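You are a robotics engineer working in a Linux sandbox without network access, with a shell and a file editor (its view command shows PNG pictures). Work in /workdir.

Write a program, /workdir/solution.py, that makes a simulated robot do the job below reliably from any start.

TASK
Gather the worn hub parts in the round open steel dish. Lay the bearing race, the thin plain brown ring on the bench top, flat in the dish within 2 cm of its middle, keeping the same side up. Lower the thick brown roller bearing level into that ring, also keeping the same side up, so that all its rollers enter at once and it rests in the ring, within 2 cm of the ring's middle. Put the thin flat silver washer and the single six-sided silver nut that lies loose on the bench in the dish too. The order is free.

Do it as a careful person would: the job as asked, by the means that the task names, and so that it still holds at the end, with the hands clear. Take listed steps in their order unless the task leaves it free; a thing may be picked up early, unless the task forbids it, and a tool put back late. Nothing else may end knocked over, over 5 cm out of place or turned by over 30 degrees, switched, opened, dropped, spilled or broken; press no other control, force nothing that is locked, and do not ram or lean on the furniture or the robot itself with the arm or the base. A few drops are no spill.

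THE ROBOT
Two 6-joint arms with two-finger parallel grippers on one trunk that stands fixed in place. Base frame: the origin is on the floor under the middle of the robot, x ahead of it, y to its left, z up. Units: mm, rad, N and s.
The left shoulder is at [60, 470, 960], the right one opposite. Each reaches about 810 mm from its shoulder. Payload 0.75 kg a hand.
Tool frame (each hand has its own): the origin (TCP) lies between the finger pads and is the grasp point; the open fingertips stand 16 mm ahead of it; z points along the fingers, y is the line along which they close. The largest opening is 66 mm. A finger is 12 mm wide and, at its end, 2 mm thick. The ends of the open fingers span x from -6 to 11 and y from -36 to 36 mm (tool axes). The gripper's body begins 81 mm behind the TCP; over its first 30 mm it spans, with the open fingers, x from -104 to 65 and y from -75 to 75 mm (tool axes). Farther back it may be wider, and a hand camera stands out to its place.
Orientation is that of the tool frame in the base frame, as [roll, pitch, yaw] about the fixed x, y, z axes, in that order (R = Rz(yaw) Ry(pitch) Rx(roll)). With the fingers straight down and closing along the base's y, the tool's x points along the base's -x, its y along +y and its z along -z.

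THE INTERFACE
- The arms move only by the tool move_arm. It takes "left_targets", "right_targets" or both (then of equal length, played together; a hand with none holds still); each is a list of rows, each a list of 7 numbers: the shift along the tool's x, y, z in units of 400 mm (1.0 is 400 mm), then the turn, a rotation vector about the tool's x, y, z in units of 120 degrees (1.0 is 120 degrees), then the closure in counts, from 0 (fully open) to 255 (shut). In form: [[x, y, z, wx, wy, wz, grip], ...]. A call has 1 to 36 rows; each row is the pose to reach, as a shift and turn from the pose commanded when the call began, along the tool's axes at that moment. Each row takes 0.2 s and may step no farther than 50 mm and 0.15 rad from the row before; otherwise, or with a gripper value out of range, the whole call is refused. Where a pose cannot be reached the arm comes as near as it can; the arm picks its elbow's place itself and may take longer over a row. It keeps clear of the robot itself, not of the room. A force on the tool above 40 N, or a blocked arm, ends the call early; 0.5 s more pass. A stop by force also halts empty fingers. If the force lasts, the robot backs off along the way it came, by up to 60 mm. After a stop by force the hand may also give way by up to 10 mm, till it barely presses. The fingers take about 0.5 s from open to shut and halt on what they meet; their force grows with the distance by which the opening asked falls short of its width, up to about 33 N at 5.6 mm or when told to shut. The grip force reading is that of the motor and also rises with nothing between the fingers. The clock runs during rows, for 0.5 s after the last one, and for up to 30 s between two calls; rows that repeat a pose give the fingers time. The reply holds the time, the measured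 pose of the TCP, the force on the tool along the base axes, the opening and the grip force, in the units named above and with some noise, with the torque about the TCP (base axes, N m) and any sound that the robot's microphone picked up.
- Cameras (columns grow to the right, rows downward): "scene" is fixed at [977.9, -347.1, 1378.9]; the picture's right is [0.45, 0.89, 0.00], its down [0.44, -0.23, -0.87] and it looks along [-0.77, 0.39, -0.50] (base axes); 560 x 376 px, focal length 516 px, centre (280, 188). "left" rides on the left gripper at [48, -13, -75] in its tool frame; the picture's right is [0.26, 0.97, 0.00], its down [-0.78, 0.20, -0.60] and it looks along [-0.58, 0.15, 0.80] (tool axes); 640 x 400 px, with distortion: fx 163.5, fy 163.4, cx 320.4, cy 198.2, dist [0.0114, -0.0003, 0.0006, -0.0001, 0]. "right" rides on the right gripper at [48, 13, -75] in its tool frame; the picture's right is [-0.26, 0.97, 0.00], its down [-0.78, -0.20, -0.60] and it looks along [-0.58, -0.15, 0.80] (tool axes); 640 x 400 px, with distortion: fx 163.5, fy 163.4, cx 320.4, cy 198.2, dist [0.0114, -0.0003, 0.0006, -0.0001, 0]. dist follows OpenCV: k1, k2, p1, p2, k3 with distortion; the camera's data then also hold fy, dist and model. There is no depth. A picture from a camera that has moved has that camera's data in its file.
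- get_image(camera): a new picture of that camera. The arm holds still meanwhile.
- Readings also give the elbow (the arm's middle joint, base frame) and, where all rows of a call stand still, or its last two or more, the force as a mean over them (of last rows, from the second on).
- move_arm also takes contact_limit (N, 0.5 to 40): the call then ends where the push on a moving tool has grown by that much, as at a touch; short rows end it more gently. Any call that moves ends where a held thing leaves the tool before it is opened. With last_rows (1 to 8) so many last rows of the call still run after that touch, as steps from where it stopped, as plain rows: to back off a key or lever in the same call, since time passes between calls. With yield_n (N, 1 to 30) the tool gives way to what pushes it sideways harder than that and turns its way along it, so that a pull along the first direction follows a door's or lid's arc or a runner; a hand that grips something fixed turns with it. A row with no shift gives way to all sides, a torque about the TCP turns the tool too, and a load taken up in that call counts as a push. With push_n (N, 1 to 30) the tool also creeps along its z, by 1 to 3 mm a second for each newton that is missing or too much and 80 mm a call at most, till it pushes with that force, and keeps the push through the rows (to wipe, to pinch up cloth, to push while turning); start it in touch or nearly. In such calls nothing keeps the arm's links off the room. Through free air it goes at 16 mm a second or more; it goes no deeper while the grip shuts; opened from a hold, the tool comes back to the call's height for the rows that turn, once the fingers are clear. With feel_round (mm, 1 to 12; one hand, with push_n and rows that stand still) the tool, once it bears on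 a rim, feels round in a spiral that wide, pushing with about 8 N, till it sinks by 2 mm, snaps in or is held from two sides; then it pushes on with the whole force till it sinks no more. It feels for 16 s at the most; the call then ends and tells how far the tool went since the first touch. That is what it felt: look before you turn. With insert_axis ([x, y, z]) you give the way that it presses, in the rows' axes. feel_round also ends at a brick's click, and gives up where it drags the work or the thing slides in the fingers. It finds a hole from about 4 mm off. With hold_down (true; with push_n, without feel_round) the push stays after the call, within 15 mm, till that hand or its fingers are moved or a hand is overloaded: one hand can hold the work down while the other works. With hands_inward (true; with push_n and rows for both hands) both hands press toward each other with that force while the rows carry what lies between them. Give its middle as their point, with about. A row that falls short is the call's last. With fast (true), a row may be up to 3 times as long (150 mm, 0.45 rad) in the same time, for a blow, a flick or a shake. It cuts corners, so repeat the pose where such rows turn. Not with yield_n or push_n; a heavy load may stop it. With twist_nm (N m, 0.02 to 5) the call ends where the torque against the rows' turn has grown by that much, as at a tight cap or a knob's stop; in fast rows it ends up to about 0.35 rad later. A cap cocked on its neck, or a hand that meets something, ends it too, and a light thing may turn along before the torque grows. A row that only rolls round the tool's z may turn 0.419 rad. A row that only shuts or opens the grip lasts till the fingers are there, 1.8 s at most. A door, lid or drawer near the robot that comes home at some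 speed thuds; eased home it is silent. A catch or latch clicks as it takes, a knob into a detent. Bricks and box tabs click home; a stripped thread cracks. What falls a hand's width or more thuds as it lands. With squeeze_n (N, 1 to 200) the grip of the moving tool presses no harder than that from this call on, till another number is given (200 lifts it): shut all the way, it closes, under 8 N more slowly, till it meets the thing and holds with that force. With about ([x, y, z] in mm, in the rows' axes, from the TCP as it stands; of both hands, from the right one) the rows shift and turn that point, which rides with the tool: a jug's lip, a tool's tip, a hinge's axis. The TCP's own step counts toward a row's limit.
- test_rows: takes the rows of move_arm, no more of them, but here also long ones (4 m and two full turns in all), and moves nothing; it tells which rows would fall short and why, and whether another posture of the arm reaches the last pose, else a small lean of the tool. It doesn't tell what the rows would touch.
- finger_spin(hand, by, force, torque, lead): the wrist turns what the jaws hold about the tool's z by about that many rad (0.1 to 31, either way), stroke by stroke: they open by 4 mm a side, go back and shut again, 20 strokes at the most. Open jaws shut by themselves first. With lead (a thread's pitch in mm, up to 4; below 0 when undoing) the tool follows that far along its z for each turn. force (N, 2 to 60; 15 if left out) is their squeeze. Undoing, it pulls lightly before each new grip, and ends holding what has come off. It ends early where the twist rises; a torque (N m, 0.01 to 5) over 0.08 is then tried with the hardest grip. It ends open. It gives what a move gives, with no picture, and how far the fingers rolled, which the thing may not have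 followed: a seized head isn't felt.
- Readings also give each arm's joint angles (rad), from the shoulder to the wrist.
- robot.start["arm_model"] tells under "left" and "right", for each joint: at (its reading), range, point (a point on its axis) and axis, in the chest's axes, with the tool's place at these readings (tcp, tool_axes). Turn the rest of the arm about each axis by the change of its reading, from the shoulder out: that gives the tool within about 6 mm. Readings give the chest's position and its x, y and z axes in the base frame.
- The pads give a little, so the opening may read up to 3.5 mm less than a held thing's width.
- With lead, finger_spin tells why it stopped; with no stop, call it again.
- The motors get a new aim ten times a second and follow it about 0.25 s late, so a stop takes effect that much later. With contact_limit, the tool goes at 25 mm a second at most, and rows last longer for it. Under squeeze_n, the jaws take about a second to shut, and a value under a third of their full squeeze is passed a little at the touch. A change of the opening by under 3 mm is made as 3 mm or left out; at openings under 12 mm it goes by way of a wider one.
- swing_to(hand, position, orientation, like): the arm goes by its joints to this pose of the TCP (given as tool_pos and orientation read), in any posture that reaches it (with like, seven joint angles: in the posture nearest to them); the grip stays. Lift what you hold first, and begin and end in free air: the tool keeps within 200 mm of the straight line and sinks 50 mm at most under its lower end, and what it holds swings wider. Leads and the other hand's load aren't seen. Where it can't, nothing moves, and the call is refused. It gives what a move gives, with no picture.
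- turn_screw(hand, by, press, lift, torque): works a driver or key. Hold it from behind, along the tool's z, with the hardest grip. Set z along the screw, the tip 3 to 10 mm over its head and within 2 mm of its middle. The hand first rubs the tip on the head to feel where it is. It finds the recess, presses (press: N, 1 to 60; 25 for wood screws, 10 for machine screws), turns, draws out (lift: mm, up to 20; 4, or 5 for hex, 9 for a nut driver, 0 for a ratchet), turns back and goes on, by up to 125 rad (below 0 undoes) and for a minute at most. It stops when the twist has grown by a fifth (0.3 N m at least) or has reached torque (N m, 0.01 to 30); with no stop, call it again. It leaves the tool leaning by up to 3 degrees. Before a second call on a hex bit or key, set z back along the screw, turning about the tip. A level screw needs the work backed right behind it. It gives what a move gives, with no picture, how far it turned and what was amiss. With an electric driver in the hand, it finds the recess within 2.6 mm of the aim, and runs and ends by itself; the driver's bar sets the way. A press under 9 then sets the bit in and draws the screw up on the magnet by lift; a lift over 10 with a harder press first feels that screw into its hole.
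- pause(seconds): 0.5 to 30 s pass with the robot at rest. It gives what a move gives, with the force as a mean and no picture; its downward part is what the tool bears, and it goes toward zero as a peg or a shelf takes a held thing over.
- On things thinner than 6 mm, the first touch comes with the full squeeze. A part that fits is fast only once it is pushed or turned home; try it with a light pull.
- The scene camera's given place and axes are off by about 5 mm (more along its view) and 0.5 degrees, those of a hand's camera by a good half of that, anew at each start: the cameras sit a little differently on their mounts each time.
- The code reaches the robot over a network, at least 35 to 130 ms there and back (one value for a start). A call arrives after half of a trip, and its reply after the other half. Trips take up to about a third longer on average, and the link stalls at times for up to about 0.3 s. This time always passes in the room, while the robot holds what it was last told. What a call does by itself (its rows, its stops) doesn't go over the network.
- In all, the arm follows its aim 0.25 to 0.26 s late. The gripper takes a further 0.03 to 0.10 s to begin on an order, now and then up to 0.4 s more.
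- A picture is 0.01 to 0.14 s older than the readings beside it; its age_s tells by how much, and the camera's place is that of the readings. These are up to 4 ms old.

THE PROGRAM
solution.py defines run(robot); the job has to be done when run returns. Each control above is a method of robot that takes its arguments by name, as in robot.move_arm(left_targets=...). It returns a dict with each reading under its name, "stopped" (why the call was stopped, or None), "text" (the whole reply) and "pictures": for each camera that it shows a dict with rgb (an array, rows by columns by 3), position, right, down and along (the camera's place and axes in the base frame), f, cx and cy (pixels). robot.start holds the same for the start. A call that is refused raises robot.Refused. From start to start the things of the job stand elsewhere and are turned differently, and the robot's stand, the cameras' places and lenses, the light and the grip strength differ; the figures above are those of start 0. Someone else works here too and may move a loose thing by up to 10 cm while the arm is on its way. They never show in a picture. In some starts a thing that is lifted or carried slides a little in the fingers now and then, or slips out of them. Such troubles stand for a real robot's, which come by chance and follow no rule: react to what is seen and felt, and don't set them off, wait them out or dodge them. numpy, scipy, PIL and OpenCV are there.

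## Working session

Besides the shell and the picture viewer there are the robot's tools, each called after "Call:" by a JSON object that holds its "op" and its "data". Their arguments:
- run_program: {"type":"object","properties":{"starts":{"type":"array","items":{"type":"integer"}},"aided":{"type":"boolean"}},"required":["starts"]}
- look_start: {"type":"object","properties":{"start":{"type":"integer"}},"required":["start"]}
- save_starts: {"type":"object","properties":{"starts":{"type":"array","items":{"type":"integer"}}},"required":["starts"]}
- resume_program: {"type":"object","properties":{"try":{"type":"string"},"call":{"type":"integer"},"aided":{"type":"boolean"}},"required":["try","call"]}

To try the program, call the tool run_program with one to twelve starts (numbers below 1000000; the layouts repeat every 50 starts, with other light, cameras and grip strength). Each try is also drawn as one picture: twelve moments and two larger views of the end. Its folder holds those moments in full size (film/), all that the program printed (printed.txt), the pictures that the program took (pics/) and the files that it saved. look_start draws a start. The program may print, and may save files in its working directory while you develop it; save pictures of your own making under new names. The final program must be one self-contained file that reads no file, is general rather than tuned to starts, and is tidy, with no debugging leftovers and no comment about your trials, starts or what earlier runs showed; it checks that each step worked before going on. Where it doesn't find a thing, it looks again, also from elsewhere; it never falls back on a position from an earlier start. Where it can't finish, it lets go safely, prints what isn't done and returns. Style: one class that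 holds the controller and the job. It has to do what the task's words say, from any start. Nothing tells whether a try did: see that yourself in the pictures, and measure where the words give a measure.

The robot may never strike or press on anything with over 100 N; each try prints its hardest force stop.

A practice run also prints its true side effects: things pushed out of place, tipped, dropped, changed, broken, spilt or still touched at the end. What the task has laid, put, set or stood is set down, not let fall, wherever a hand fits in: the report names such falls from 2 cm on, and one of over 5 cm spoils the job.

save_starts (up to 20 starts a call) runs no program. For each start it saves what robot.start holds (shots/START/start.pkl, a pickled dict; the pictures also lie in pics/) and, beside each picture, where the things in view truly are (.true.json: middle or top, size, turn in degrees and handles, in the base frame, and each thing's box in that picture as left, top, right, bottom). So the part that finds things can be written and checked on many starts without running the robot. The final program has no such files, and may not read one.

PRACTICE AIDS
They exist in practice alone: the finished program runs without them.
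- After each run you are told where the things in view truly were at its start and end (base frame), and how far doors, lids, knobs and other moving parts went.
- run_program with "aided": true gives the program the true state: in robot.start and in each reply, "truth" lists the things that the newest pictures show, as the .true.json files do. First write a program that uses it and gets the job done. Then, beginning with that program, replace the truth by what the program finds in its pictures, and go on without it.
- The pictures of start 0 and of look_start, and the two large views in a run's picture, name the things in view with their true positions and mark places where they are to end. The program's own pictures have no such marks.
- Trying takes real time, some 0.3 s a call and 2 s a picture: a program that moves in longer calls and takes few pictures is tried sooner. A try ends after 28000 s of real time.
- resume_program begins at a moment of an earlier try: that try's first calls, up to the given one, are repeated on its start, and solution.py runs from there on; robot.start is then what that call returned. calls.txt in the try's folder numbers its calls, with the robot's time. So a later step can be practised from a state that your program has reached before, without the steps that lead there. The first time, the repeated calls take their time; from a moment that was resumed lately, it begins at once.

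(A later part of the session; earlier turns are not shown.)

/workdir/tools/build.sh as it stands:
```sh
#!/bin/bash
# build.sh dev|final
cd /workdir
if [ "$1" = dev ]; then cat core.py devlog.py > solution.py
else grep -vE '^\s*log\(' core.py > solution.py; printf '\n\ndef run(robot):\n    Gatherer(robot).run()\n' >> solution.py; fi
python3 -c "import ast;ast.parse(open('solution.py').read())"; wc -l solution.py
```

```bash
cd /workdir && tools/build.sh final && wc -l solution.py && sed -n 1,420p solution.py
```

```text
1328 solution.py
1328 solution.py
"""Gather the bearing race, the roller bearing, the washer and the nut in the steel dish."""
from collections import Counter, namedtuple
from itertools import combinations
from types import SimpleNamespace

import cv2
import numpy as np
from scipy.ndimage import map_coordinates
from scipy.optimize import minimize
from scipy.spatial.transform import Rotation

HANDS = ("right", "left")
SIDE = {"right": -1, "left": 1}
UP = np.array([0.0, 0.0, 1.0])
BENCH = 900.0
MAP_CORNER, MAP_SHAPE = np.array([200.0, -600.0]), (520, 1200)

# Arm: the joints that move, and by how much each trails its aim (rad) when it turns up or down.
JOINTS = [0, 1, 3, 4, 5, 6]
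LAGS = 1e-3 * np.array([[-2.5, -1.0, -8.5, -2.0, -2.5, -3.0], [2.5, 10.0, 9.5, 3.0, 4.5, 2.0]])
LAGS_PER_MM_OF_REACH = 1e-5 * np.array([[0, 2.1, 1.5, 0, 0, 0], [0, 7.1, 1.1, 0, 0, 0]])
OPEN, FULL_SQUEEZE = 66.0, 200.0

# Outline of a finger as (x, distance out from its pad, z) in the tool frame.
TIP_HEEL, TIP_LENGTH = np.array([8.0, 0.0, 15.5]), 9.5
FINGER_EDGES = (((15.5, 17.4, -20.0), (8.7, 4.4, 12.0), 14),
                ((5.6, 0.0, 15.5), (0.4, 0.0, 15.5), 8),
                ((-3.1, 0.4, 11.0), (-17.6, 4.4, -30.0), 14))
FINGER_HULL = np.array([[8, 0, 15.5], [-1.5, 0, 15.5], [8, 3, 15.5], [-1.5, 3, 15.5],
                        [20, 25, -41], [25, 26, -58], [25, 26, -66], [24, 5, -60],
                        [-22, 7, -63], [-22, 25, -63]], float)

# Each thing's size and its round edges as (radius, height, +1 if more silvery outside, slant of
# the face beside it). For the parts also the grip: the openings before and after it, the widths
# that show a hold, the heights of fingertips and contact, and where the middle lies sideways.
THINGS = {
    "dish": SimpleNamespace(
        radius=75.5, height=42.0, hollow=(58.5, 72.0),
        edges=((63.2, 13.5, -1, -1.2), (74.8, 41.8, -1, 0))),
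    "race": SimpleNamespace(
        radius=32.7, foot=32.7, height=14.0, hollow=(26.9, 31.0),
        edges=((32.0, 13.6, 0.5, 0), (26.9, 0.3, -1, -1.2), (32.6, 0.0, 1, 1.57)),
        opening=24.0, release=13.0, held=(1.0, 13.0), squeeze=FULL_SQUEEZE,
        tips=4.0, contact=10.0, sides=(-30.0, 30.0)),
    "bearing": SimpleNamespace(
        radius=28.5, foot=24.0, height=17.0, hollow=(0, 0),
        edges=((15.4, 16.4, 1, 0), (22.6, 16.9, -1, 0), (28.4, 14.9, 0, 0)),
        opening=OPEN, release=OPEN, held=(48.0, 60.0), squeeze=FULL_SQUEEZE,
        tips=11.5, contact=14.5, sides=(0.0,)),
    "washer": SimpleNamespace(
        radius=13.1, foot=13.1, height=2.0, hollow=(0, 0),
        edges=((13.1, 2.0, -1, 0), (8.6, 2.0, 1, 0)),
        opening=40.0, release=31.0, held=(19.0, 29.0), squeeze=11.0,
        tips=0.0, contact=1.3, sides=(0.0,)),
    "nut": SimpleNamespace(
        radius=11.0, foot=10.0, height=11.0, hollow=(0, 0),
        edges=((5.5, 11.0, 1, 0), (9.7, 10.7, -1, 0)),
        opening=38.0, release=27.0, held=(7.0, 24.0), squeeze=FULL_SQUEEZE,
        tips=2.5, contact=7.0, sides=(0.0,)),
    "flipped race": SimpleNamespace(
        radius=32.7, foot=32.7, height=14.0, hollow=(26.9, 26.9),
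        edges=((32.8, 14.0, -0.5, 0), (26.8, 14.0, 1, 0), (32.6, 0.0, 1, 1.57)),
        opening=24.0, release=15.0, held=(1.0, 13.0), squeeze=FULL_SQUEEZE,
        tips=4.0, contact=11.0, sides=(-30.0, 30.0)),
    "flipped bearing": SimpleNamespace(
        radius=28.5, foot=24.0, height=17.0, hollow=(0, 0),
        edges=((15.3, 16.6, 1, 0), (19.6, 17.0, -1, 0), (28.5, 2.0, 1, 1.3)),
        opening=OPEN, release=OPEN, held=(48.0, 60.0), squeeze=FULL_SQUEEZE,
        tips=0.0, contact=2.1, sides=(0.0,)),
}
ORDER, SMALL = ("washer", "nut", "race", "bearing"), ("washer", "nut")
FLOOR, FLOOR_RADIUS, SEAT, CARRY = BENCH + 14, 63.0, 3.5, BENCH + 61
WORK_MIDDLE, WORK_REACH = np.array([450.0, -70.0]), np.array([225.0, 450.0])
LEANS = np.radians([6, 13, 20, 27, 33, 39, 45, 50, 55])
SKEWS = np.radians([0, -20, 20, -40, 40, -65, 65, -90, 90])
LEVEL = np.eye(3)
FAINT, CLEAR, SURE = 0.33, 0.52, 0.66
FIRM, TOO_TIGHT = 300, 60.0

Pose = namedtuple("Pose", "p R")


def turn(vector):
    return Rotation.from_rotvec(vector).as_matrix()


def turn_of(matrix):
    return Rotation.from_matrix(matrix).as_rotvec()


def cross_matrices(vectors):
    return np.cross(np.eye(3), vectors[:, None, :])


def leaning(heading, lean):
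    """Tool axes with the fingers leaning from straight down toward a heading, closing level."""
    ahead = np.array([np.cos(heading), np.sin(heading), 0.0])
    z = ahead * np.sin(lean) - UP * np.cos(lean)
    y = np.cross(UP, ahead)
    return np.column_stack([np.cross(y, z), y, z])


def on_finger(points, side, width):
    return (np.asarray(points, float) + [0, width / 2, 0]) * [1, side, 1]


def plane_grid(corner, shape, step, z):
    x, y = np.meshgrid(*(c + step * np.arange(n) for c, n in zip(corner, shape)), indexing="ij")
    return np.dstack([x, y, np.full_like(x, z)]).astype(np.float32)


def pixels(view, local):
    """Pixel of each point given in the camera's own axes."""
    depth = np.maximum(local[..., 2], 1e-3)
    x, y = np.clip(local[..., 0] / depth, -9, 9), np.clip(local[..., 1] / depth, -9, 9)
    k1, k2, p1, p2, k3 = view.dist
    r2 = np.minimum(x * x + y * y, 8)
    gain = 1 + r2 * (k1 + r2 * (k2 + r2 * k3))
    u = x * gain + 2 * p1 * x * y + p2 * (r2 + 2 * x * x)
    v = y * gain + p1 * (r2 + 2 * y * y) + 2 * p2 * x * y
    return np.stack([u * view.fx + view.cx, v * view.fy + view.cy], -1)


def project(view, points):
    return pixels(view, (points - view.p.astype(points.dtype)) @ view.R.astype(points.dtype))


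def fineness(uv):
    """Picture pixels per grid step along the coarser direction."""
    a, b = np.gradient(uv, axis=0), np.gradient(uv, axis=1)
    area = np.abs(a[..., 0] * b[..., 1] - a[..., 1] * b[..., 0])
    return area / (np.sqrt((a * a + b * b).sum(2)) + 1e-6)


def masked_blur(image, weight, sigma):
    return (cv2.GaussianBlur(image * weight, (0, 0), sigma)
            / (cv2.GaussianBlur(weight, (0, 0), sigma) + 1e-4))


def flatten(view):
    """Store the view's picture of the bench grain as seen from above, 1 mm a pixel."""
    uv = project(view, plane_grid(MAP_CORNER, MAP_SHAPE, 1.0, BENCH))
    fine = fineness(uv)
    valid = (cv2.remap(view.mask, uv, None, cv2.INTER_NEAREST) > 0) & (fine > 0.2)
    weight = valid.astype(np.float32)
    grey = np.log(view.rgb.mean(2, dtype=np.float32) + 12)
    if valid.any() and np.median(fine[valid]) > 1:
        grey = cv2.GaussianBlur(grey, (0, 0), 0.8)
    top = cv2.remap(grey, uv, None, cv2.INTER_CUBIC)
    grain = (masked_blur(top, weight, 0.9) - masked_blur(top, weight, 4)) * weight
    view.grain = grain / np.sqrt(cv2.GaussianBlur(grain ** 2, (0, 0), 4) + 0.015 ** 2)
    view.valid = valid.astype(np.uint8)
    view.detail = (np.minimum(fine, 1) * weight)[::8, ::8]
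    view.flat_pose = view.p.copy(), view.R.copy()


def clutter_map(views):
    """A map of the bench that marks the red and blue trays, whose sockets pass for small parts."""
    grid, marks = plane_grid(MAP_CORNER, MAP_SHAPE, 1.0, BENCH), np.zeros(MAP_SHAPE, np.uint8)
    for view in views:
        top = cv2.remap(view.rgb, project(view, grid), None, cv2.INTER_LINEAR)
        red, green, blue = cv2.split(top)
        marks |= view.valid & (np.maximum(red, blue) > 2.0 * green + 20)
    marks = cv2.morphologyEx(marks, cv2.MORPH_CLOSE, np.ones((45, 45), np.uint8))
    return cv2.dilate(cv2.erode(marks, np.ones((9, 9), np.uint8)), np.ones((25, 25), np.uint8))


def peak_offset(around):
    """Sub-pixel offset of the summit in a 3 x 3 block, or None where it is no clear summit."""
    n = around.astype(float)
    mixed = (n[2, 2] + n[0, 0] - n[0, 2] - n[2, 0]) / 4
    bend = -np.array([[n[2, 1] + n[0, 1] - 2 * n[1, 1], mixed],
                      [mixed, n[1, 2] + n[1, 0] - 2 * n[1, 1]]])
    if np.linalg.det(bend) < 1e-7:
        return None
    offset = np.linalg.solve(bend, [(n[2, 1] - n[0, 1]) / 2, (n[1, 2] - n[1, 0]) / 2])
    return offset if np.abs(offset).max() <= 1 else None


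def link_views(view, other, coarse):
    """Sight lines of two views that meet at the same spots of the bench, or None."""
    half, reach, step, least, slack = (16, 36, 16, 0.3, 3.0) if coarse else (11, 4, 11, 0.45, 1.2)
    box = np.ones((2 * half + 1, 2 * half + 1), np.uint8)
    usable = cv2.erode(view.valid, box, borderValue=0)
    usable &= other.valid if coarse else cv2.erode(other.valid, box, borderValue=0)
    padded, span, pairs = np.pad(other.grain, reach), half + 2 * reach + 1, []
    for i, j in np.argwhere(usable[::step, ::step]) * step:
        patch = view.grain[i - half:i + half + 1, j - half:j + half + 1]
        score = cv2.matchTemplate(padded[i - half:i + span, j - half:j + span], patch,
                                  cv2.TM_CCOEFF_NORMED)
        _, best, _, (c, r) = cv2.minMaxLoc(score)
        if best > least and 0 < min(r, c) and max(r, c) < 2 * reach:
            offset = peak_offset(score[r - 1:r + 2, c - 1:c + 2])
            if offset is not None:
                pairs.append([i, j, i + r - reach + offset[0], j + c - reach + offset[1]])
    if len(pairs) < 10:
        return None
    pairs = np.array(pairs)
    _, agree = cv2.findHomography(pairs[:, :2], pairs[:, 2:], cv2.RANSAC, slack, maxIters=3000)
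    if agree is None or agree.sum() < 10:
        return None
    ends = []
    for v, cells in zip((view, other), np.hsplit(pairs[agree[:, 0] > 0], 2)):
        spots = np.column_stack([MAP_CORNER + cells, np.full(len(cells), BENCH)])
        rays = (spots - v.flat_pose[0]) @ v.flat_pose[1]
        ends.append((v, rays / np.linalg.norm(rays, axis=1, keepdims=True)))
    return sorted(ends, key=lambda end: (end[0].p[2] - BENCH) / end[0].fx)


def link_terms(link):
    """Misses of a link's sight lines, their weights and their slopes by both views' poses."""
    (a, rays_a), (b, rays_b) = link
    down = rays_a @ a.R.T
    length = (BENCH - a.p[2]) / down[:, 2]
    toward = a.p + down * length[:, None] - b.p
    distance = np.linalg.norm(toward, axis=1)
    toward /= distance[:, None]
    seen = rays_b @ b.R.T
    along_bench = np.eye(3) - down[:, :, None] / down[:, 2, None, None] * UP
    across = (np.eye(3) - toward[:, :, None] * toward[:, None, :]) / distance[:, None, None]
    swing = -length[:, None, None] * along_bench @ cross_matrices(down)
    slopes = ((a, across @ np.concatenate([along_bench, swing], 2)),
              (b, np.concatenate([-across, cross_matrices(seen)], 2)))
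    miss = toward - seen
    noise = np.maximum(0.35 / b.fx, 0.25 / distance) ** 2
    excess = (miss ** 2).sum(1) / noise
    return miss, 1 / noise / (1 + excess / max(1.0, 3 * np.median(excess))), slopes


def adjust(views, links, rounds=6):
    """Shift and turn the views so that all links agree, as near to their readings as may be."""
    slot = {id(v): slice(6 * k, 6 * k + 6) for k, v in enumerate(views)}
    same_camera = np.array([[a.camera == b.camera for b in views] for a in views])
    shared = np.concatenate([v.shared_doubt for v in views])
    own = np.concatenate([v.own_doubt for v in views])
    trust = np.linalg.inv(np.kron(same_camera, np.eye(6)) * np.outer(shared, shared)
                          + np.diag(own ** 2))
    for _ in range(rounds):
        off = np.concatenate([np.r_[v.p - v.guess[0], turn_of(v.R @ v.guess[1].T)] for v in views])
        normal, pull = trust.copy(), trust @ off
        for link in links:
            miss, weight, slopes = link_terms(link)
            slopes = [(slot[id(v)], slope) for v, slope in slopes if id(v) in slot]
            for row, slope in slopes:
                weighted = (slope * weight[:, None, None]).reshape(-1, 6).T
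                pull[row] += weighted @ miss.ravel()
                for column, other in slopes:
                    normal[row, column] += weighted @ other.reshape(-1, 6)
        for v, step in zip(views, -np.linalg.solve(normal, pull).reshape(-1, 6)):
            v.p, v.R = v.p + step[:3], turn(step[3:]) @ v.R


def tie(views):
    """Set these views right together by the bench grain, and note each one's number of matches."""
    for coarse in (True, False, False):
        for view in views:
            flatten(view)
        links = [link_views(later, earlier, coarse) for earlier, later in combinations(views, 2)]
        links = [link for link in links if link and len(link[0][1]) >= 25]
        adjust(views, links)
    for view in views:
        view.support = sum(len(rays) for link in links for end, rays in link if end is view)


def fit_mount(views, place, axes):
    """Where the camera sits in the tool frame, from the open fingers' outline in its pictures."""
    grey = np.mean([np.sqrt(v.rgb.mean(2)) for v in views], 0)
    grey = cv2.GaussianBlur(grey, (0, 0), 0.7)
    points, onward, sides = [], [], []
    for side in (-1, 1):
        for first, last, count in FINGER_EDGES:
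            edge = on_finger(np.linspace(first, last, count), side, views[0].width)
            points.append(edge)
            onward.append(edge + 0.01 * (edge[-1] - edge[0]))
            sides += [side] * count
    points, onward = np.vstack(points), np.vstack(onward)

    def contrast(shifts, gap):
        at = place + np.atleast_2d(shifts)[:, None]
        uv = pixels(views[0], (points - at) @ axes)
        along = pixels(views[0], (onward - at) @ axes) - uv
        out = along[..., ::-1] * [-1, 1] * np.array(sides)[:, None]
        out *= gap / np.linalg.norm(out, axis=-1, keepdims=True)
        outside, inside = (map_coordinates(grey, (uv + o).T[::-1], order=1) for o in (out, -out))
        return np.clip(outside - inside, -1, 4).mean(0)

    steps = np.arange(-10, 10.1, 1.0)
    shifts = np.stack(np.meshgrid(steps, steps, steps), -1).reshape(-1, 3)
    shift = shifts[contrast(shifts, 2.0).argmax()]
    simplex = shift + np.vstack([np.zeros(3), 0.7 * np.eye(3)])
    return place + minimize(lambda s: -contrast(s, 0.8)[0], shift, method="Nelder-Mead",
                            options={"initial_simplex": simplex, "xatol": 0.03}).x


def edge_field(rgb):
    """For each pixel: the direction of its edge (as a doubled angle) and the way to more silver."""
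    red, green, blue = cv2.split(np.log(rgb.astype(np.float32) + 12))
    tones = [(red + green + blue) / 3, 1.5 * (blue - red), 0.9 * (red + blue - 2 * green)]
    tones = cv2.GaussianBlur(np.dstack(tones), (0, 0), 0.6)
    slope = (cv2.Sobel(tones, -1, 1, 0) + 1j * cv2.Sobel(tones, -1, 0, 1)) / 8
    energy = (np.abs(slope) ** 2).sum(2)
    scale = (energy + cv2.GaussianBlur(energy, (0, 0), 2)) / 2 + 0.008 ** 2
    fields = (slope ** 2).sum(2) / scale, slope[..., :2].sum(2) / np.sqrt(scale)
    return np.dstack(fields).astype(np.complex64).view(np.float32)


def edge_score(thing, views, feet, tilt, count):
    """How well the thing's round edges fit with its foot at each place, and how much is seen."""
    radii, heights, signs, slants = np.array(thing.edges, np.float32).T[..., None]
    around = np.linspace(0, 2 * np.pi, count, endpoint=False)
    rims, faces = (np.dstack([r * np.cos(around), r * np.sin(around), z + 0 * around]) @ tilt.T
                   for r, z in ((radii, heights), (np.sin(slants), np.cos(slants))))
    evidence, seen = np.zeros((2, len(feet)))
    on_wood = 0.4 * (feet[:, 2, None, None] < BENCH + 5).astype(np.float32)
    for view in views:
        local = ((feet - view.p) @ view.R).astype(np.float32)
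        inside = np.flatnonzero(np.abs(pixels(view, local) / [view.cx, view.cy] - 1).max(1) < 1.3)
        for first in range(0, len(inside), 2000):
            some = inside[first:first + 2000]
            points = local[some, None, None] + (rims @ view.R).astype(np.float32)
            uv = pixels(view, points).reshape(len(some), -1, 2)
            spots = uv.view(np.complex64).reshape(points.shape[:3])
            outward = 1j * (np.roll(spots, -1, 2) - np.roll(spots, 1, 2))
            length = np.abs(outward) + 1e-6
            field = cv2.remap(view.field, uv, None, cv2.INTER_LINEAR).view(np.complex64)
            lines, silver = np.moveaxis(field, 2, 0).reshape(2, *spots.shape)
            weight = np.minimum(length * count / (4 * np.pi * radii), 1)
            weight *= cv2.remap(view.mask, uv, None, cv2.INTER_NEAREST).reshape(spots.shape) > 0
            weight *= np.einsum("neki,eki->nek", points, (faces @ view.R).astype(np.float32)) < 0
            undo = np.conj(outward) / length
            bent = undo ** 2
            bent -= ((bent * weight).sum((1, 2)) / (weight.sum((1, 2)) + 1e-6))[:, None, None]
            agree = (lines * bent + on_wood[some] * signs * silver * undo).real
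            evidence[some] += (agree * weight).mean((1, 2))
            seen[some] += (np.abs(bent) ** 2 * weight).mean((1, 2))
    return evidence / (seen + 0.2) / (1 + 0.7 * on_wood[:, 0, 0]), seen


def ranked_poses(thing, views, options):
    """The best seen pose of each option (a tilt, its feet and their penalties), the best first."""
    finds, count = [], 16 if thing.radius < 20 else 24
    for tilt, feet, penalty in options:
        if len(feet):
            scores = edge_score(thing, views, feet, tilt, count)[0] - penalty
            finds.append((scores.max(), Pose(feet[scores.argmax()], tilt)))
    return [pose for _, pose in sorted(finds, key=lambda found: -found[0])]


def refine(thing, views, pose, loose):
    """Shift a pose sideways, and where loose also raise and tilt it, to its best score."""
    def varied(step):
        step = np.r_[step, 0, 0, 0][:5]
        R = turn(np.r_[step[3:], 0] / thing.radius) @ pose.R
        return Pose(pose.p + step[:3] + (pose.R - R)[:, 2] * thing.height, R)

    def cost(step):
        p, R = varied(step)
        return 0.001 * step @ step - edge_score(thing, views, p[None], R, 48)[0][0]

    simplex = np.eye(6, 5, -1) if loose else np.eye(3, 2, -1)
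    result = minimize(cost, simplex[0], method="Nelder-Mead",
                      options={"initial_simplex": simplex, "xatol": 0.05, "fatol": 1e-3})
    return -result.fun, varied(result.x)


def either_way_up(name):
    """The names under which a thing may be seen."""
    return [other for other in THINGS if other.split()[-1] == name.split()[-1]]


def slope_of(pose):
    return np.degrees(np.arccos(np.clip(pose.R[2, 2], -1, 1)))


def apart(a, b):
    return np.linalg.norm((a - b)[..., :2], axis=-1)


def circle(count):
    angles = np.linspace(0, 2 * np.pi, count, endpoint=False)
    return np.column_stack([np.cos(angles), np.sin(angles), 0 * angles])


def outline(view, thing, pose, heights, margin):
    """A picture-sized mask of what the thing covers between these heights."""
    rims = np.vstack([circle(24) * (thing.radius + margin) + UP * z for z in heights])
    corners = project(view, pose.p + rims @ pose.R.T).round().astype(np.int32)
    return cv2.fillConvexPoly(np.zeros_like(view.mask), cv2.convexHull(corners), 255)


def hand_points(hand, inner, outer):
    """Points on the fingers, sweeping between two openings, and on the hand's body."""
    back = np.arange(0, 78, 3.0)
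    points = [np.column_stack([x, side * y, 15.5 - back])
              for x in (8 + 0.21 * back, np.maximum(-1.5 - 0.35 * back, -23))
              for y in (inner / 2 + 0.1 * back, outer / 2 + np.minimum(3 + 0.4 * back, 26))
              for side in (-1, 1)]
    rail = [(x, y, -81) for x in (24, -24) for y in range(-75, 76, 5)]
    camera = [(x, -SIDE[hand] * y, z) for y in range(1, 27, 5)
              for x, z in ((42, -80), (49, -75), (56, -69), (61, -75), (65, -82))]
    bracket = [(x, y, -100) for x in range(-104, -40, 15) for y in range(-24, 25, 8)]
    return np.vstack(points + [rail, camera, bracket])


def clearance(points, poses):
    """Least distance from a set of points, or from each of many sets, to the things."""
    least = np.full(points.shape[:-2], 99.0)
    for name, (p, R) in poses.items():
        thing, local = THINGS[name], (points - p) @ R
        r, z = np.hypot(local[..., 0], local[..., 1]), local[..., 2]
        hollow = np.interp(z, (0, thing.height), thing.hollow)
        beside = np.maximum(np.maximum(r - thing.radius, hollow - r), 0)
        least = np.minimum(least, np.hypot(beside, np.maximum(z - thing.height, 0)).min(-1))
    return least


def crowding(points, poses):
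    """The cost of having the hand's points there: high near other things, infinite in the bench."""
    height = points[:, 2].min() - BENCH
    gap = min(clearance(points, poses), height + 10)
```

```bash
cd /workdir && sed -n 420,880p solution.py
```

```text
    gap = min(clearance(points, poses), height + 10)
    return (max(0, 9 - gap) / 2) ** 2 + TOO_TIGHT * (gap < 1.5) if height > -2 else np.inf


def propped(thing, feet, poses):
    """Tilts at which a thing could rest on the others, each with the places where it could."""
    for name in set(poses) - {"dish"}:
        below, off = THINGS[name], apart(feet, poses[name].p)
        on_top = feet[(below.hollow[0] / 2 <= off) & (off < below.radius)]
        yield LEVEL, on_top * [1, 1, 0] + UP * (poses[name].p[2] + below.height)
    slopes = np.radians((15, 30) if thing.radius < 20 else (7, 14, 21, 29, 38, 49, 61, 75))
    feet = feet[clearance(feet[:, None], poses) < thing.radius + 4]
    for slope in slopes:
        for hinge in circle(int(6 + 18 * slope)):
            tilt, raised = turn(hinge * slope), feet + UP * thing.foot * np.sin(slope)
            rim = circle(16) * thing.radius @ tilt.T
            yield tilt, raised[clearance(raised[:, None] + rim[rim[:, 2] > 0], poses) < 3]


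def places_in_dish(name, middle, others):
    """Free places and their costs: the race near the middle, small parts out of its way."""
    size = THINGS[name].radius
    if name == "race":
        rings = [(radius, 0, (radius / 7) ** 2) for radius in (1, 5, 8, 10)]
    else:
        rings = [(FLOOR_RADIUS - 4 - size - inset, lift, 0.3 * inset + 0.8 * lift)
                 for inset in (0, 3, 6) for lift in (0, 6, 12)]
    places = np.vstack([middle + radius * circle(24) + UP * lift for radius, lift, _ in rings])
    gaps = np.full(len(places), 10.0)
    for other, p in others.items():
        gaps = np.minimum(gaps, apart(places, p) - THINGS[other].radius - size)
    costs = np.repeat([cost for _, _, cost in rings], 24) + ((10 - gaps) / 3.5) ** 2
    if name in SMALL and "race" not in others:
        costs += [2 * places_in_dish("race", middle, {**others, name: p})[1].min(initial=12)
                  for p in places]
    return places[gaps > 0], costs[gaps > 0]


def grip_on(thing, lean, side):
    """The tool's pose in the frame of a rightly gripped part, whose origin is its foot."""
    rise, tip = thing.contact - thing.tips, TIP_LENGTH
    back = -rise * np.tan(lean + 0.21)
    front = min(rise / np.tan(lean),
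                tip * np.cos(lean) - (rise - tip * np.sin(lean)) * np.tan(lean - 0.34))
    ahead = (back + front) / 2 if thing.tips else np.interp(lean, (0.1, 0.35), (2.2, -0.3))
    R = leaning(0, lean)
    return Pose(np.array([-ahead, -side, thing.tips]) - R @ TIP_HEEL, R)


def holding(part, heading, grip):
    """The tool's pose that has a part at its pose, seen from a heading."""
    R = part.R @ turn(UP * heading)
    return Pose(part.p + R @ grip.p, R @ grip.R)


def strain(arm, p, R):
    """How awkward a true tool pose is for the arm; infinite where it is out of safe reach."""
    fingers = (R @ arm.twist.T)[:, 2]
    wrist = p - arm.shift - arm.hand_length * fingers - arm.shoulder
    span, out = np.linalg.norm(wrist), np.hypot(*wrist[:2])
    if not 190 < span < 600:
        return np.inf
    pitch = np.arctan2(wrist[2], out) - np.arccos(span / 606)
    bend = np.arccos(fingers @ np.r_[wrist[:2] / out * np.cos(pitch), np.sin(pitch)])
    excess = np.array([(span - 565) / 14, (270 - span) / 30, (0.7 - bend) / 0.15])
    return (np.maximum(excess, 0) ** 2).sum() if 0.3 < bend < 2.1 else np.inf


def within_reach(arm, p, R, span=580):
    """The tool's pose, drawn in until the wrist is no farther than this from the shoulder."""
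    wrist = p - arm.hand_length * R[:, 2] - arm.shoulder
    out, room = np.hypot(*wrist[:2]), np.sqrt(max(span ** 2 - wrist[2] ** 2, 200 ** 2))
    return Pose(p - np.r_[wrist[:2], 0] * max(0, 1 - room / out), R)


def forward(arm, angles):
    """Tool place, tool axes and Jacobian at these joint angles."""
    R, t, axes, pivots = np.eye(3), np.zeros(3), [], []
    steps = turn(arm.axes * (angles - arm.zero)[:, None])
    for axis, pivot, step in zip(arm.axes, arm.pivots, steps):
        axes.append(R @ axis)
        pivots.append(R @ pivot + t)
        t, R = t + R @ (pivot - step @ pivot), R @ step
    p = R @ arm.tcp + t
    return p, R @ arm.tool_axes, np.hstack([np.cross(axes, p - np.array(pivots)), axes]).T


def inverse(arm, p, R, angles, limits=(-9, 9)):
    """Joint angles near the given ones that bring the tool to this pose, or nearest to it."""
    scale = np.array([1, 1, 1, 200, 200, 200.0])
    for _ in range(40):
        now, axes, jacobian = forward(arm, angles)
        jacobian = jacobian * scale[:, None]
        miss = np.r_[p - now, turn_of(R @ axes.T)] * scale
        step = np.linalg.solve(jacobian.T @ jacobian + 25 * np.eye(6), jacobian.T @ miss)
        angles = np.clip(angles + step / max(1, np.abs(step).max() / 0.2), *limits)
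        if np.abs(step).max() < 2e-5:
            break
    return angles


def true_pose(arm, angles):
    """The tool's pose at these joint readings, set right by what the hand's camera has shown."""
    p, R, _ = forward(arm, angles + arm.bias)
    return Pose(p + arm.shift, R @ arm.twist)


def fit_bias(arm):
    """The errors of the joint readings that best explain where the camera has found the tool."""
    scale = np.array([1, 1, 1, 400, 400, 400.0])
    doubt = np.repeat([0.04, 2.0, 0.01, 4.0], [6, 3, 3, 3])
    normal, pull = np.diag(doubt ** -2), np.zeros(15)
    for angles, seen in arm.fixes[-24:]:
        p, R, jacobian = forward(arm, angles + arm.bias)
        miss = (np.r_[seen.p - p, turn_of(seen.R @ R.T)] + jacobian @ arm.bias) * scale
        slopes = np.hstack([jacobian, np.kron(np.eye(2), R), np.eye(6, 3)]) * scale[:, None]
        normal += slopes.T @ slopes
        pull += slopes.T @ miss
    return np.linalg.solve(normal, pull)[:6]


def short_steps(arm, first, last):
    """Joint aims from after the first to the last, near enough together for one row each."""
    (p0, R0, _), (p1, R1, _) = forward(arm, first), forward(arm, last)
    if np.linalg.norm(p1 - p0) < 46 and np.linalg.norm(turn_of(R0.T @ R1)) < 0.14:
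        return [last]
    middle = (first + last) / 2
    return short_steps(arm, first, middle) + short_steps(arm, middle, last)


def lags_at(arm, p):
    return LAGS + LAGS_PER_MM_OF_REACH * np.linalg.norm((p - arm.shoulder)[:2])


class Gatherer:
    """The controller and the job."""

    def __init__(self, robot):
        self.robot = robot
        self.reply = robot.start
        self.keys = []
        self.clutter = None
        self.poses = {}
        self.sightings = {}
        self.set_down = set()
        self.free_places = []
        self.failed_stances = []
        self.active = None
        self.arms = {hand: self.describe_arm(hand) for hand in HANDS}

    # ---- moving ----

    def describe_arm(self, hand):
        start = self.robot.start
        model, chest = start["arm_model"][hand], np.array(start["chest position"])
        axes, pivots = np.array(model["axis"])[JOINTS], np.array(model["point"])[JOINTS] + chest
        limits = np.array(model["range"])[JOINTS].T.copy()
        limits[0, 2] = 0.4
        arm = SimpleNamespace(
            zero=np.array(model["at"])[JOINTS], limits=limits, pivots=pivots,
            axes=axes / np.linalg.norm(axes, axis=1, keepdims=True),
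            tcp=model["tcp"] + chest, tool_axes=turn(turn_of(np.array(model["tool_axes"]).T)),
            shoulder=pivots[1], hand_length=np.linalg.norm(model["tcp"] + chest - pivots[4]),
            closure=0, fixes=[], bias=np.zeros(6), shift=np.zeros(3), twist=np.eye(3))
        p, R = self.reading(hand)
        arm.aim = arm.zero - lags_at(arm, p).mean(0)
        picture = start["pictures"][hand]
        camera_axes = np.column_stack([picture[k] for k in ("right", "down", "along")])
        arm.mount = R.T @ (picture["position"] - p), turn(turn_of(R.T @ camera_axes))
        return arm

    def reading(self, hand):
        return (np.array(self.reply[hand + "_tool_pos"], float),
                Rotation.from_euler("xyz", self.reply[hand + "_orientation"]).as_matrix())

    def pose(self, hand):
        return true_pose(self.arms[hand], self.angles(hand))

    def angles(self, hand):
        coarse = np.array(self.reply[hand + "_joint angles"])[JOINTS]
        return inverse(self.arms[hand], *self.reading(hand), coarse)

    def width(self, hand):
        return self.reply[hand + "_gripper_width"]

    def play(self, hand, aims, **options):
        """Run through these joint aims; False if the robot stopped on the way."""
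        arm = self.arms[hand]
        aims = [aim for pair in zip([arm.aim] + aims, aims) for aim in short_steps(arm, *pair)]
        for first in range(0, len(aims), 36):
            chunk, rows = aims[first:first + 36], []
            p0, R0, _ = forward(arm, arm.aim)
            for aim in chunk:
                p, R, _ = forward(arm, aim)
                row = [*(R0.T @ (p - p0) / 400), *(turn_of(R0.T @ R) / np.radians(120))]
                rows.append([float(value) for value in row] + [arm.closure])
            self.reply = self.robot.move_arm(**{hand + "_targets": rows}, **options)
            arm.aim = chunk[-1]
            if self.reply["stopped"]:
                arm.aim = self.angles(hand) - lags_at(arm, self.reading(hand)[0]).mean(0)
                return False
        return True

    def drive(self, hand, path, free=True, **options):
        """Move through these joint angles, aiming each joint past its friction."""
        arm, start = self.arms[hand], self.angles(hand)
        lag = goal = start - arm.aim
        anchor, way, aims = start, np.zeros(6), []
        for angles in path:
            lags = lags_at(arm, forward(arm, angles)[0])
            moving = np.abs(angles - anchor) > 0.001
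            way = np.where(moving, np.sign(angles - anchor), way)
            anchor = np.where(moving, angles, anchor)
            goal = np.where(way > 0, np.minimum(start - arm.aim, lags[0]),
                            np.where(way < 0, np.maximum(start - arm.aim, lags[1]), goal))
            if len(path) > 2:
                goal = np.where(way > 0, lags[0], np.where(way < 0, lags[1], goal))
            lag = lag + np.clip(goal - lag, -0.025, 0.025)
            aims.append(angles - lag)
        while np.abs(goal - lag).max() > 1e-6:
            lag = lag + np.clip(goal - lag, -0.025, 0.025)
            aims.append(angles - lag)
        done = self.play(hand, aims + aims[-1:], **options)
        if done and free:
            now = self.angles(hand)
            moved = (way != 0) & (np.abs(now - start) > 0.004)
            surplus = now - arm.aim - np.where(way > 0, *lags)
            arm.aim = arm.aim + 0.3 * moved * np.clip(surplus, -0.015, 0.015)
        return done

    def follow(self, hand, poses, step=20.0, **options):
        """Move through true poses on straight lines."""
        arm, (p0, R0), path = self.arms[hand], self.pose(hand), [self.angles(hand)]
        for p1, R1 in poses:
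            swing = turn_of(R0.T @ R1)
            count = int(max(np.linalg.norm(p1 - p0) / step, np.linalg.norm(swing) / 0.09)) + 1
            for share in np.arange(1, count + 1) / count:
                p, R = within_reach(arm, p0 + (p1 - p0) * share - arm.shift,
                                    R0 @ turn(swing * share) @ arm.twist.T, span=600)
                path.append(inverse(arm, p, R, path[-1] + arm.bias, arm.limits) - arm.bias)
            p0, R0 = p1, R1
        return self.drive(hand, path[1:], **options)

    def nudge(self, hand, p, R, **options):
        """Correct a small miss, sparing the stiff shoulder at the cost of a slight turn."""
        (now, axes), angles = self.pose(hand), self.angles(hand)
        scale = np.array([1, 1, 1, 90, 90, 90.0])
        jacobian = forward(self.arms[hand], angles + self.arms[hand].bias)[2] * scale[:, None]
        miss = np.r_[p - now, turn_of(R @ axes.T)] * scale
        for damping in ([25, 1e9, 25, 25, 25, 25], [25, 4000, 25, 25, 25, 25]):
            step = np.linalg.solve(jacobian.T @ jacobian + np.diag(damping), jacobian.T @ miss)
            if np.linalg.norm(jacobian @ step - miss) < 1.8:
                break
        return self.drive(hand, [angles + step], **options)

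    def settle(self, hand, p, R, across=1.0, upright=2.0, tries=5):
        """Move to a true pose in free air and correct until the readings agree."""
        for attempt in range(tries + 1):
            now, axes = self.pose(hand)
            miss, askew = now - p, np.linalg.norm(turn_of(R.T @ axes))
            if np.linalg.norm(miss[:2]) < across and abs(miss[2]) < upright and askew < 0.025:
                return True
            if attempt == tries:
                return False
            if np.linalg.norm(miss) > 9 or askew > 0.05:
                self.follow(hand, [(p, R)], step=12.0)
            else:
                self.nudge(hand, p, R)

    def set_fingers(self, hand, width, **options):
        arm = self.arms[hand]
        arm.closure = int(round(255 * (1 - np.clip(width / OPEN, 0, 1))))
        self.play(hand, [arm.aim] * 3, **options)

    def shut(self, hand, squeeze):
        """Close the fingers with this force and wait until they stand."""
        for _ in range(5):
            width = self.width(hand)
            self.set_fingers(hand, 0, squeeze_n=squeeze)
            if self.width(hand) > width - 1:
                return

    # ---- seeing ----

    def snap(self, camera):
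        """Take a picture and give it as a view at the pose that the readings suggest."""
        picture = self.robot.get_image(camera=camera)["pictures"][camera]
        R = turn(turn_of(np.column_stack([picture[k] for k in ("right", "down", "along")])))
        view = SimpleNamespace(
            camera=camera, rgb=picture["rgb"], field=edge_field(picture["rgb"]),
            p=np.array(picture["position"], float), R=R,
            fx=picture["f"], fy=picture.get("fy", picture["f"]),
            cx=picture["cx"] - 0.5, cy=picture["cy"] - 0.5,
            dist=[float(k) for k in picture.get("dist", [0] * 5)],
            mask=np.full(picture["rgb"].shape[:2], 255, np.uint8),
            shared_doubt=np.repeat([6.0, 0.01], 3), own_doubt=np.repeat([0.1, 1e-4], 3))
        if camera in HANDS:
            arm = self.arms[camera]
            place, axes = arm.mount
            view.width = self.width(camera)
            view.angles = inverse(arm, self.reading(camera)[0], R @ axes.T, self.angles(camera))
            tool = true_pose(arm, view.angles)
            view.p, view.R = tool.p + tool.R @ place, tool.R @ axes
            view.shared_doubt = np.repeat([0.0, 0.0] if arm.fixes else [6.0, 0.07], 3)
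            view.own_doubt = np.repeat([0.7, 0.003] if arm.fixes else [1.5, 0.012], 3)
            self.mask_fingers(view, 4 if arm.fixes else 12)
        view.guess = view.p.copy(), view.R.copy()
        return view

    def mask_fingers(self, view, margin):
        place, axes = self.arms[view.camera].mount
        view.mask[:] = 255
        for side in (-1, 1):
            corners = pixels(view, (on_finger(FINGER_HULL, side, view.width) - place) @ axes)
            cv2.fillConvexPoly(view.mask, cv2.convexHull(corners.round().astype(np.int32)), 0)
        view.mask[int(view.cy + view.fy * 0.7):] = 0
        view.mask = cv2.erode(view.mask, np.ones((2 * margin + 1, 2 * margin + 1), np.uint8))

    def register(self, view):
        """Fix the view's true pose by the bench grain that earlier views show too."""
        for coarse in (True, False, False):
            flatten(view)
            overlap = [(np.minimum(view.detail, key.detail) ** 2).sum() for key in self.keys]
            nearest = [self.keys[k] for k in np.argsort(overlap)[::-1][:3 if coarse else 4]]
            links = [link for link in (link_views(view, key, coarse) for key in nearest) if link]
            if links:
                adjust([view], links)
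        view.support = sum(len(link[0][1]) for link in links)

    def learn_pose(self, view):
        arm = self.arms[view.camera]
        place, axes = arm.mount
        seen = Pose(view.p - view.R @ axes.T @ place, view.R @ axes.T)
        arm.fixes.append((view.angles, seen))
        arm.bias = fit_bias(arm)
        p, R, _ = forward(arm, view.angles + arm.bias)
        arm.shift, arm.twist = seen.p - p, R.T @ seen.R

    def look(self, hand):
        """A view from a hand; where the bench grain fixes it well, the arm learns from it."""
        view = self.snap(hand)
        self.register(view)
        if view.support < (60 if np.linalg.norm(view.p - view.guess[0]) < 3.5 else FIRM):
            view.p, view.R = view.guess
            return view
        self.learn_pose(view)
        if view.support > FIRM and view.width > OPEN - 4 and len(self.keys) < 24:
            self.keys.append(view)
        return view

    def sweep(self, hand, y):
        """Picture the bench along a line, and find the camera's place on the hand."""
        arm, views = self.arms[hand], []
        for x, z, lean in ((330, 1110, 3), (420, 1105, 12), (480, 1085, 26)):
            R = leaning(np.radians(-15 * SIDE[hand]), np.radians(lean))
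            self.follow(hand, [(np.array([x, y, z], float), R)], step=28.0)
            views.append(self.snap(hand))
        self.park(hand)
        place, axes = arm.mount
        arm.mount = fit_mount(views, place, axes), axes
        for view in views:
            view.p = view.p + view.R @ axes.T @ (arm.mount[0] - place)
            view.guess = view.p.copy(), view.R.copy()
            self.mask_fingers(view, 4)
        tie(views)
        return views

    def survey(self):
        """Picture the bench from above and learn the arms' true poses; False if that fails."""
        for y in (190, 240, 140):
            views = [self.snap("scene")]
            for hand in HANDS:
                views += self.sweep(hand, y * SIDE[hand])
            tie(views)
            if all(view.support > FIRM for view in views[1:]):
                for view in views:
                    flatten(view)
                    if view.camera in HANDS:
                        self.learn_pose(view)
                self.keys, self.clutter = views, clutter_map(views[1:])
                return True
        return False

    def park(self, hand):
        home = np.array([330.0, 400.0 * SIDE[hand], 1100.0])
        self.follow(hand, [(home, leaning(np.radians(-15 * SIDE[hand]), 0.1))], step=28.0)

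    def inside(self, name):
        return ({name, "dish"} <= set(self.poses) and name != "dish"
                and apart(self.poses[name].p, self.poses["dish"].p) < FLOOR_RADIUS)

    def in_race(self, name, p):
        return name == "bearing" and "race" in self.poses and apart(p, self.poses["race"].p) < 9

    def ground_of(self, name):
        return FLOOR if self.inside(name) else BENCH

    def neighbours(self, name, ground):
        """The other things on this ground; in the dish, race and bearing may share a place."""
        return {other: pose for other, pose in self.poses.items()
                if other != name != "dish" and self.ground_of(other) == ground
                and (ground == BENCH or {name, other} != {"bearing", "race"})}

    def unhidden(self, view, name, ground):
        """The view without what the other known things cover of this ground."""
        mask = view.mask.copy()
        if ground == FLOOR:
            mask &= outline(view, THINGS["dish"], self.poses["dish"], [THINGS["dish"].height], 0)
        for other, pose in self.neighbours(name, ground).items():
            mask &= ~outline(view, THINGS[other], pose, [0, THINGS[other].height], 0.5)
        return SimpleNamespace(**{**vars(view), "mask": mask})

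    def resting_places(self, name, middle, reach, ground):
        """A grid of places round a point where a thing's foot could stand."""
        thing, reach = THINGS[name], np.broadcast_to(reach, 2)
        step = 1.0 if reach[0] < 15 else 1.6 if name in SMALL else 2.2
        feet = plane_grid(middle[:2] - reach, (2 * reach / step + 1).astype(int), step, ground)
        feet = feet.reshape(-1, 3).astype(float)
        if ground == FLOOR:
            return feet[apart(feet, self.poses["dish"].p) < FLOOR_RADIUS + 6 - thing.radius]
        cells = (feet[:, :2] - MAP_CORNER).T
        return feet[map_coordinates(self.clutter, cells, order=0, cval=1) == 0]

    def find(self, name, views, middle, reach, ground, tumbled=False):
        """Score and pose of a thing within reach of a point: level, or also tilted if tumbled."""
        thing, feet = THINGS[name], self.resting_places(name, middle, reach, ground)
        views = [self.unhidden(view, name, ground) for view in views]
        options = [(LEVEL, feet + np.outer(self.in_race(name, feet), UP * SEAT), 0.0)]
        if tumbled:
            others = {other: pose for other, pose in self.poses.items() if other != name}
            options += [(tilt, places, 0.05) for tilt, places in propped(thing, feet, others)]
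        if tumbled and name == "nut":
            options += [(turn(hinge * np.pi / 2), feet + UP * 9.5, 0.05) for hinge in circle(12)]
        best = -9.0, None
        for pose in ranked_poses(thing, views, options)[:4]:
            tilted = slope_of(pose) > 1
            score, pose = refine(thing, views, pose, loose=tilted)
            if score - 0.05 * tilted > best[0]:
                best = score - 0.05 * tilted, pose
        return best

    def in_sight(self, name, views):
        (p, R), ground = self.poses[name], self.ground_of(name)
        views = [self.unhidden(view, name, ground) for view in views]
        return edge_score(THINGS[name], views, p[None], R, 24)[1][0] > 0.35

    def track(self, name, views, closely=False):
        """Look for a thing where it was and, if it has gone, round about; True if it is seen."""
        last, ground = self.poses[name], self.ground_of(name)
        due = name == "dish" or self.in_sight(name, views)
        if not (due or closely):
            return False
        lay_level = slope_of(last) < 1 and last.p[2] < ground + SEAT + 1
        score, pose = self.find(name, views, last.p, 7, ground, closely or not lay_level)
        if due and score < CLEAR:
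            for other_ground in {ground, BENCH}:
                far_score, far = self.find(name, views, last.p, 125, other_ground)
                if far_score > max(CLEAR + 0.06, score + 0.15):
                    score, pose = far_score, far
        if name == "dish" and score > CLEAR and apart(pose.p, last.p) > 6:
            self.sightings.clear()
```

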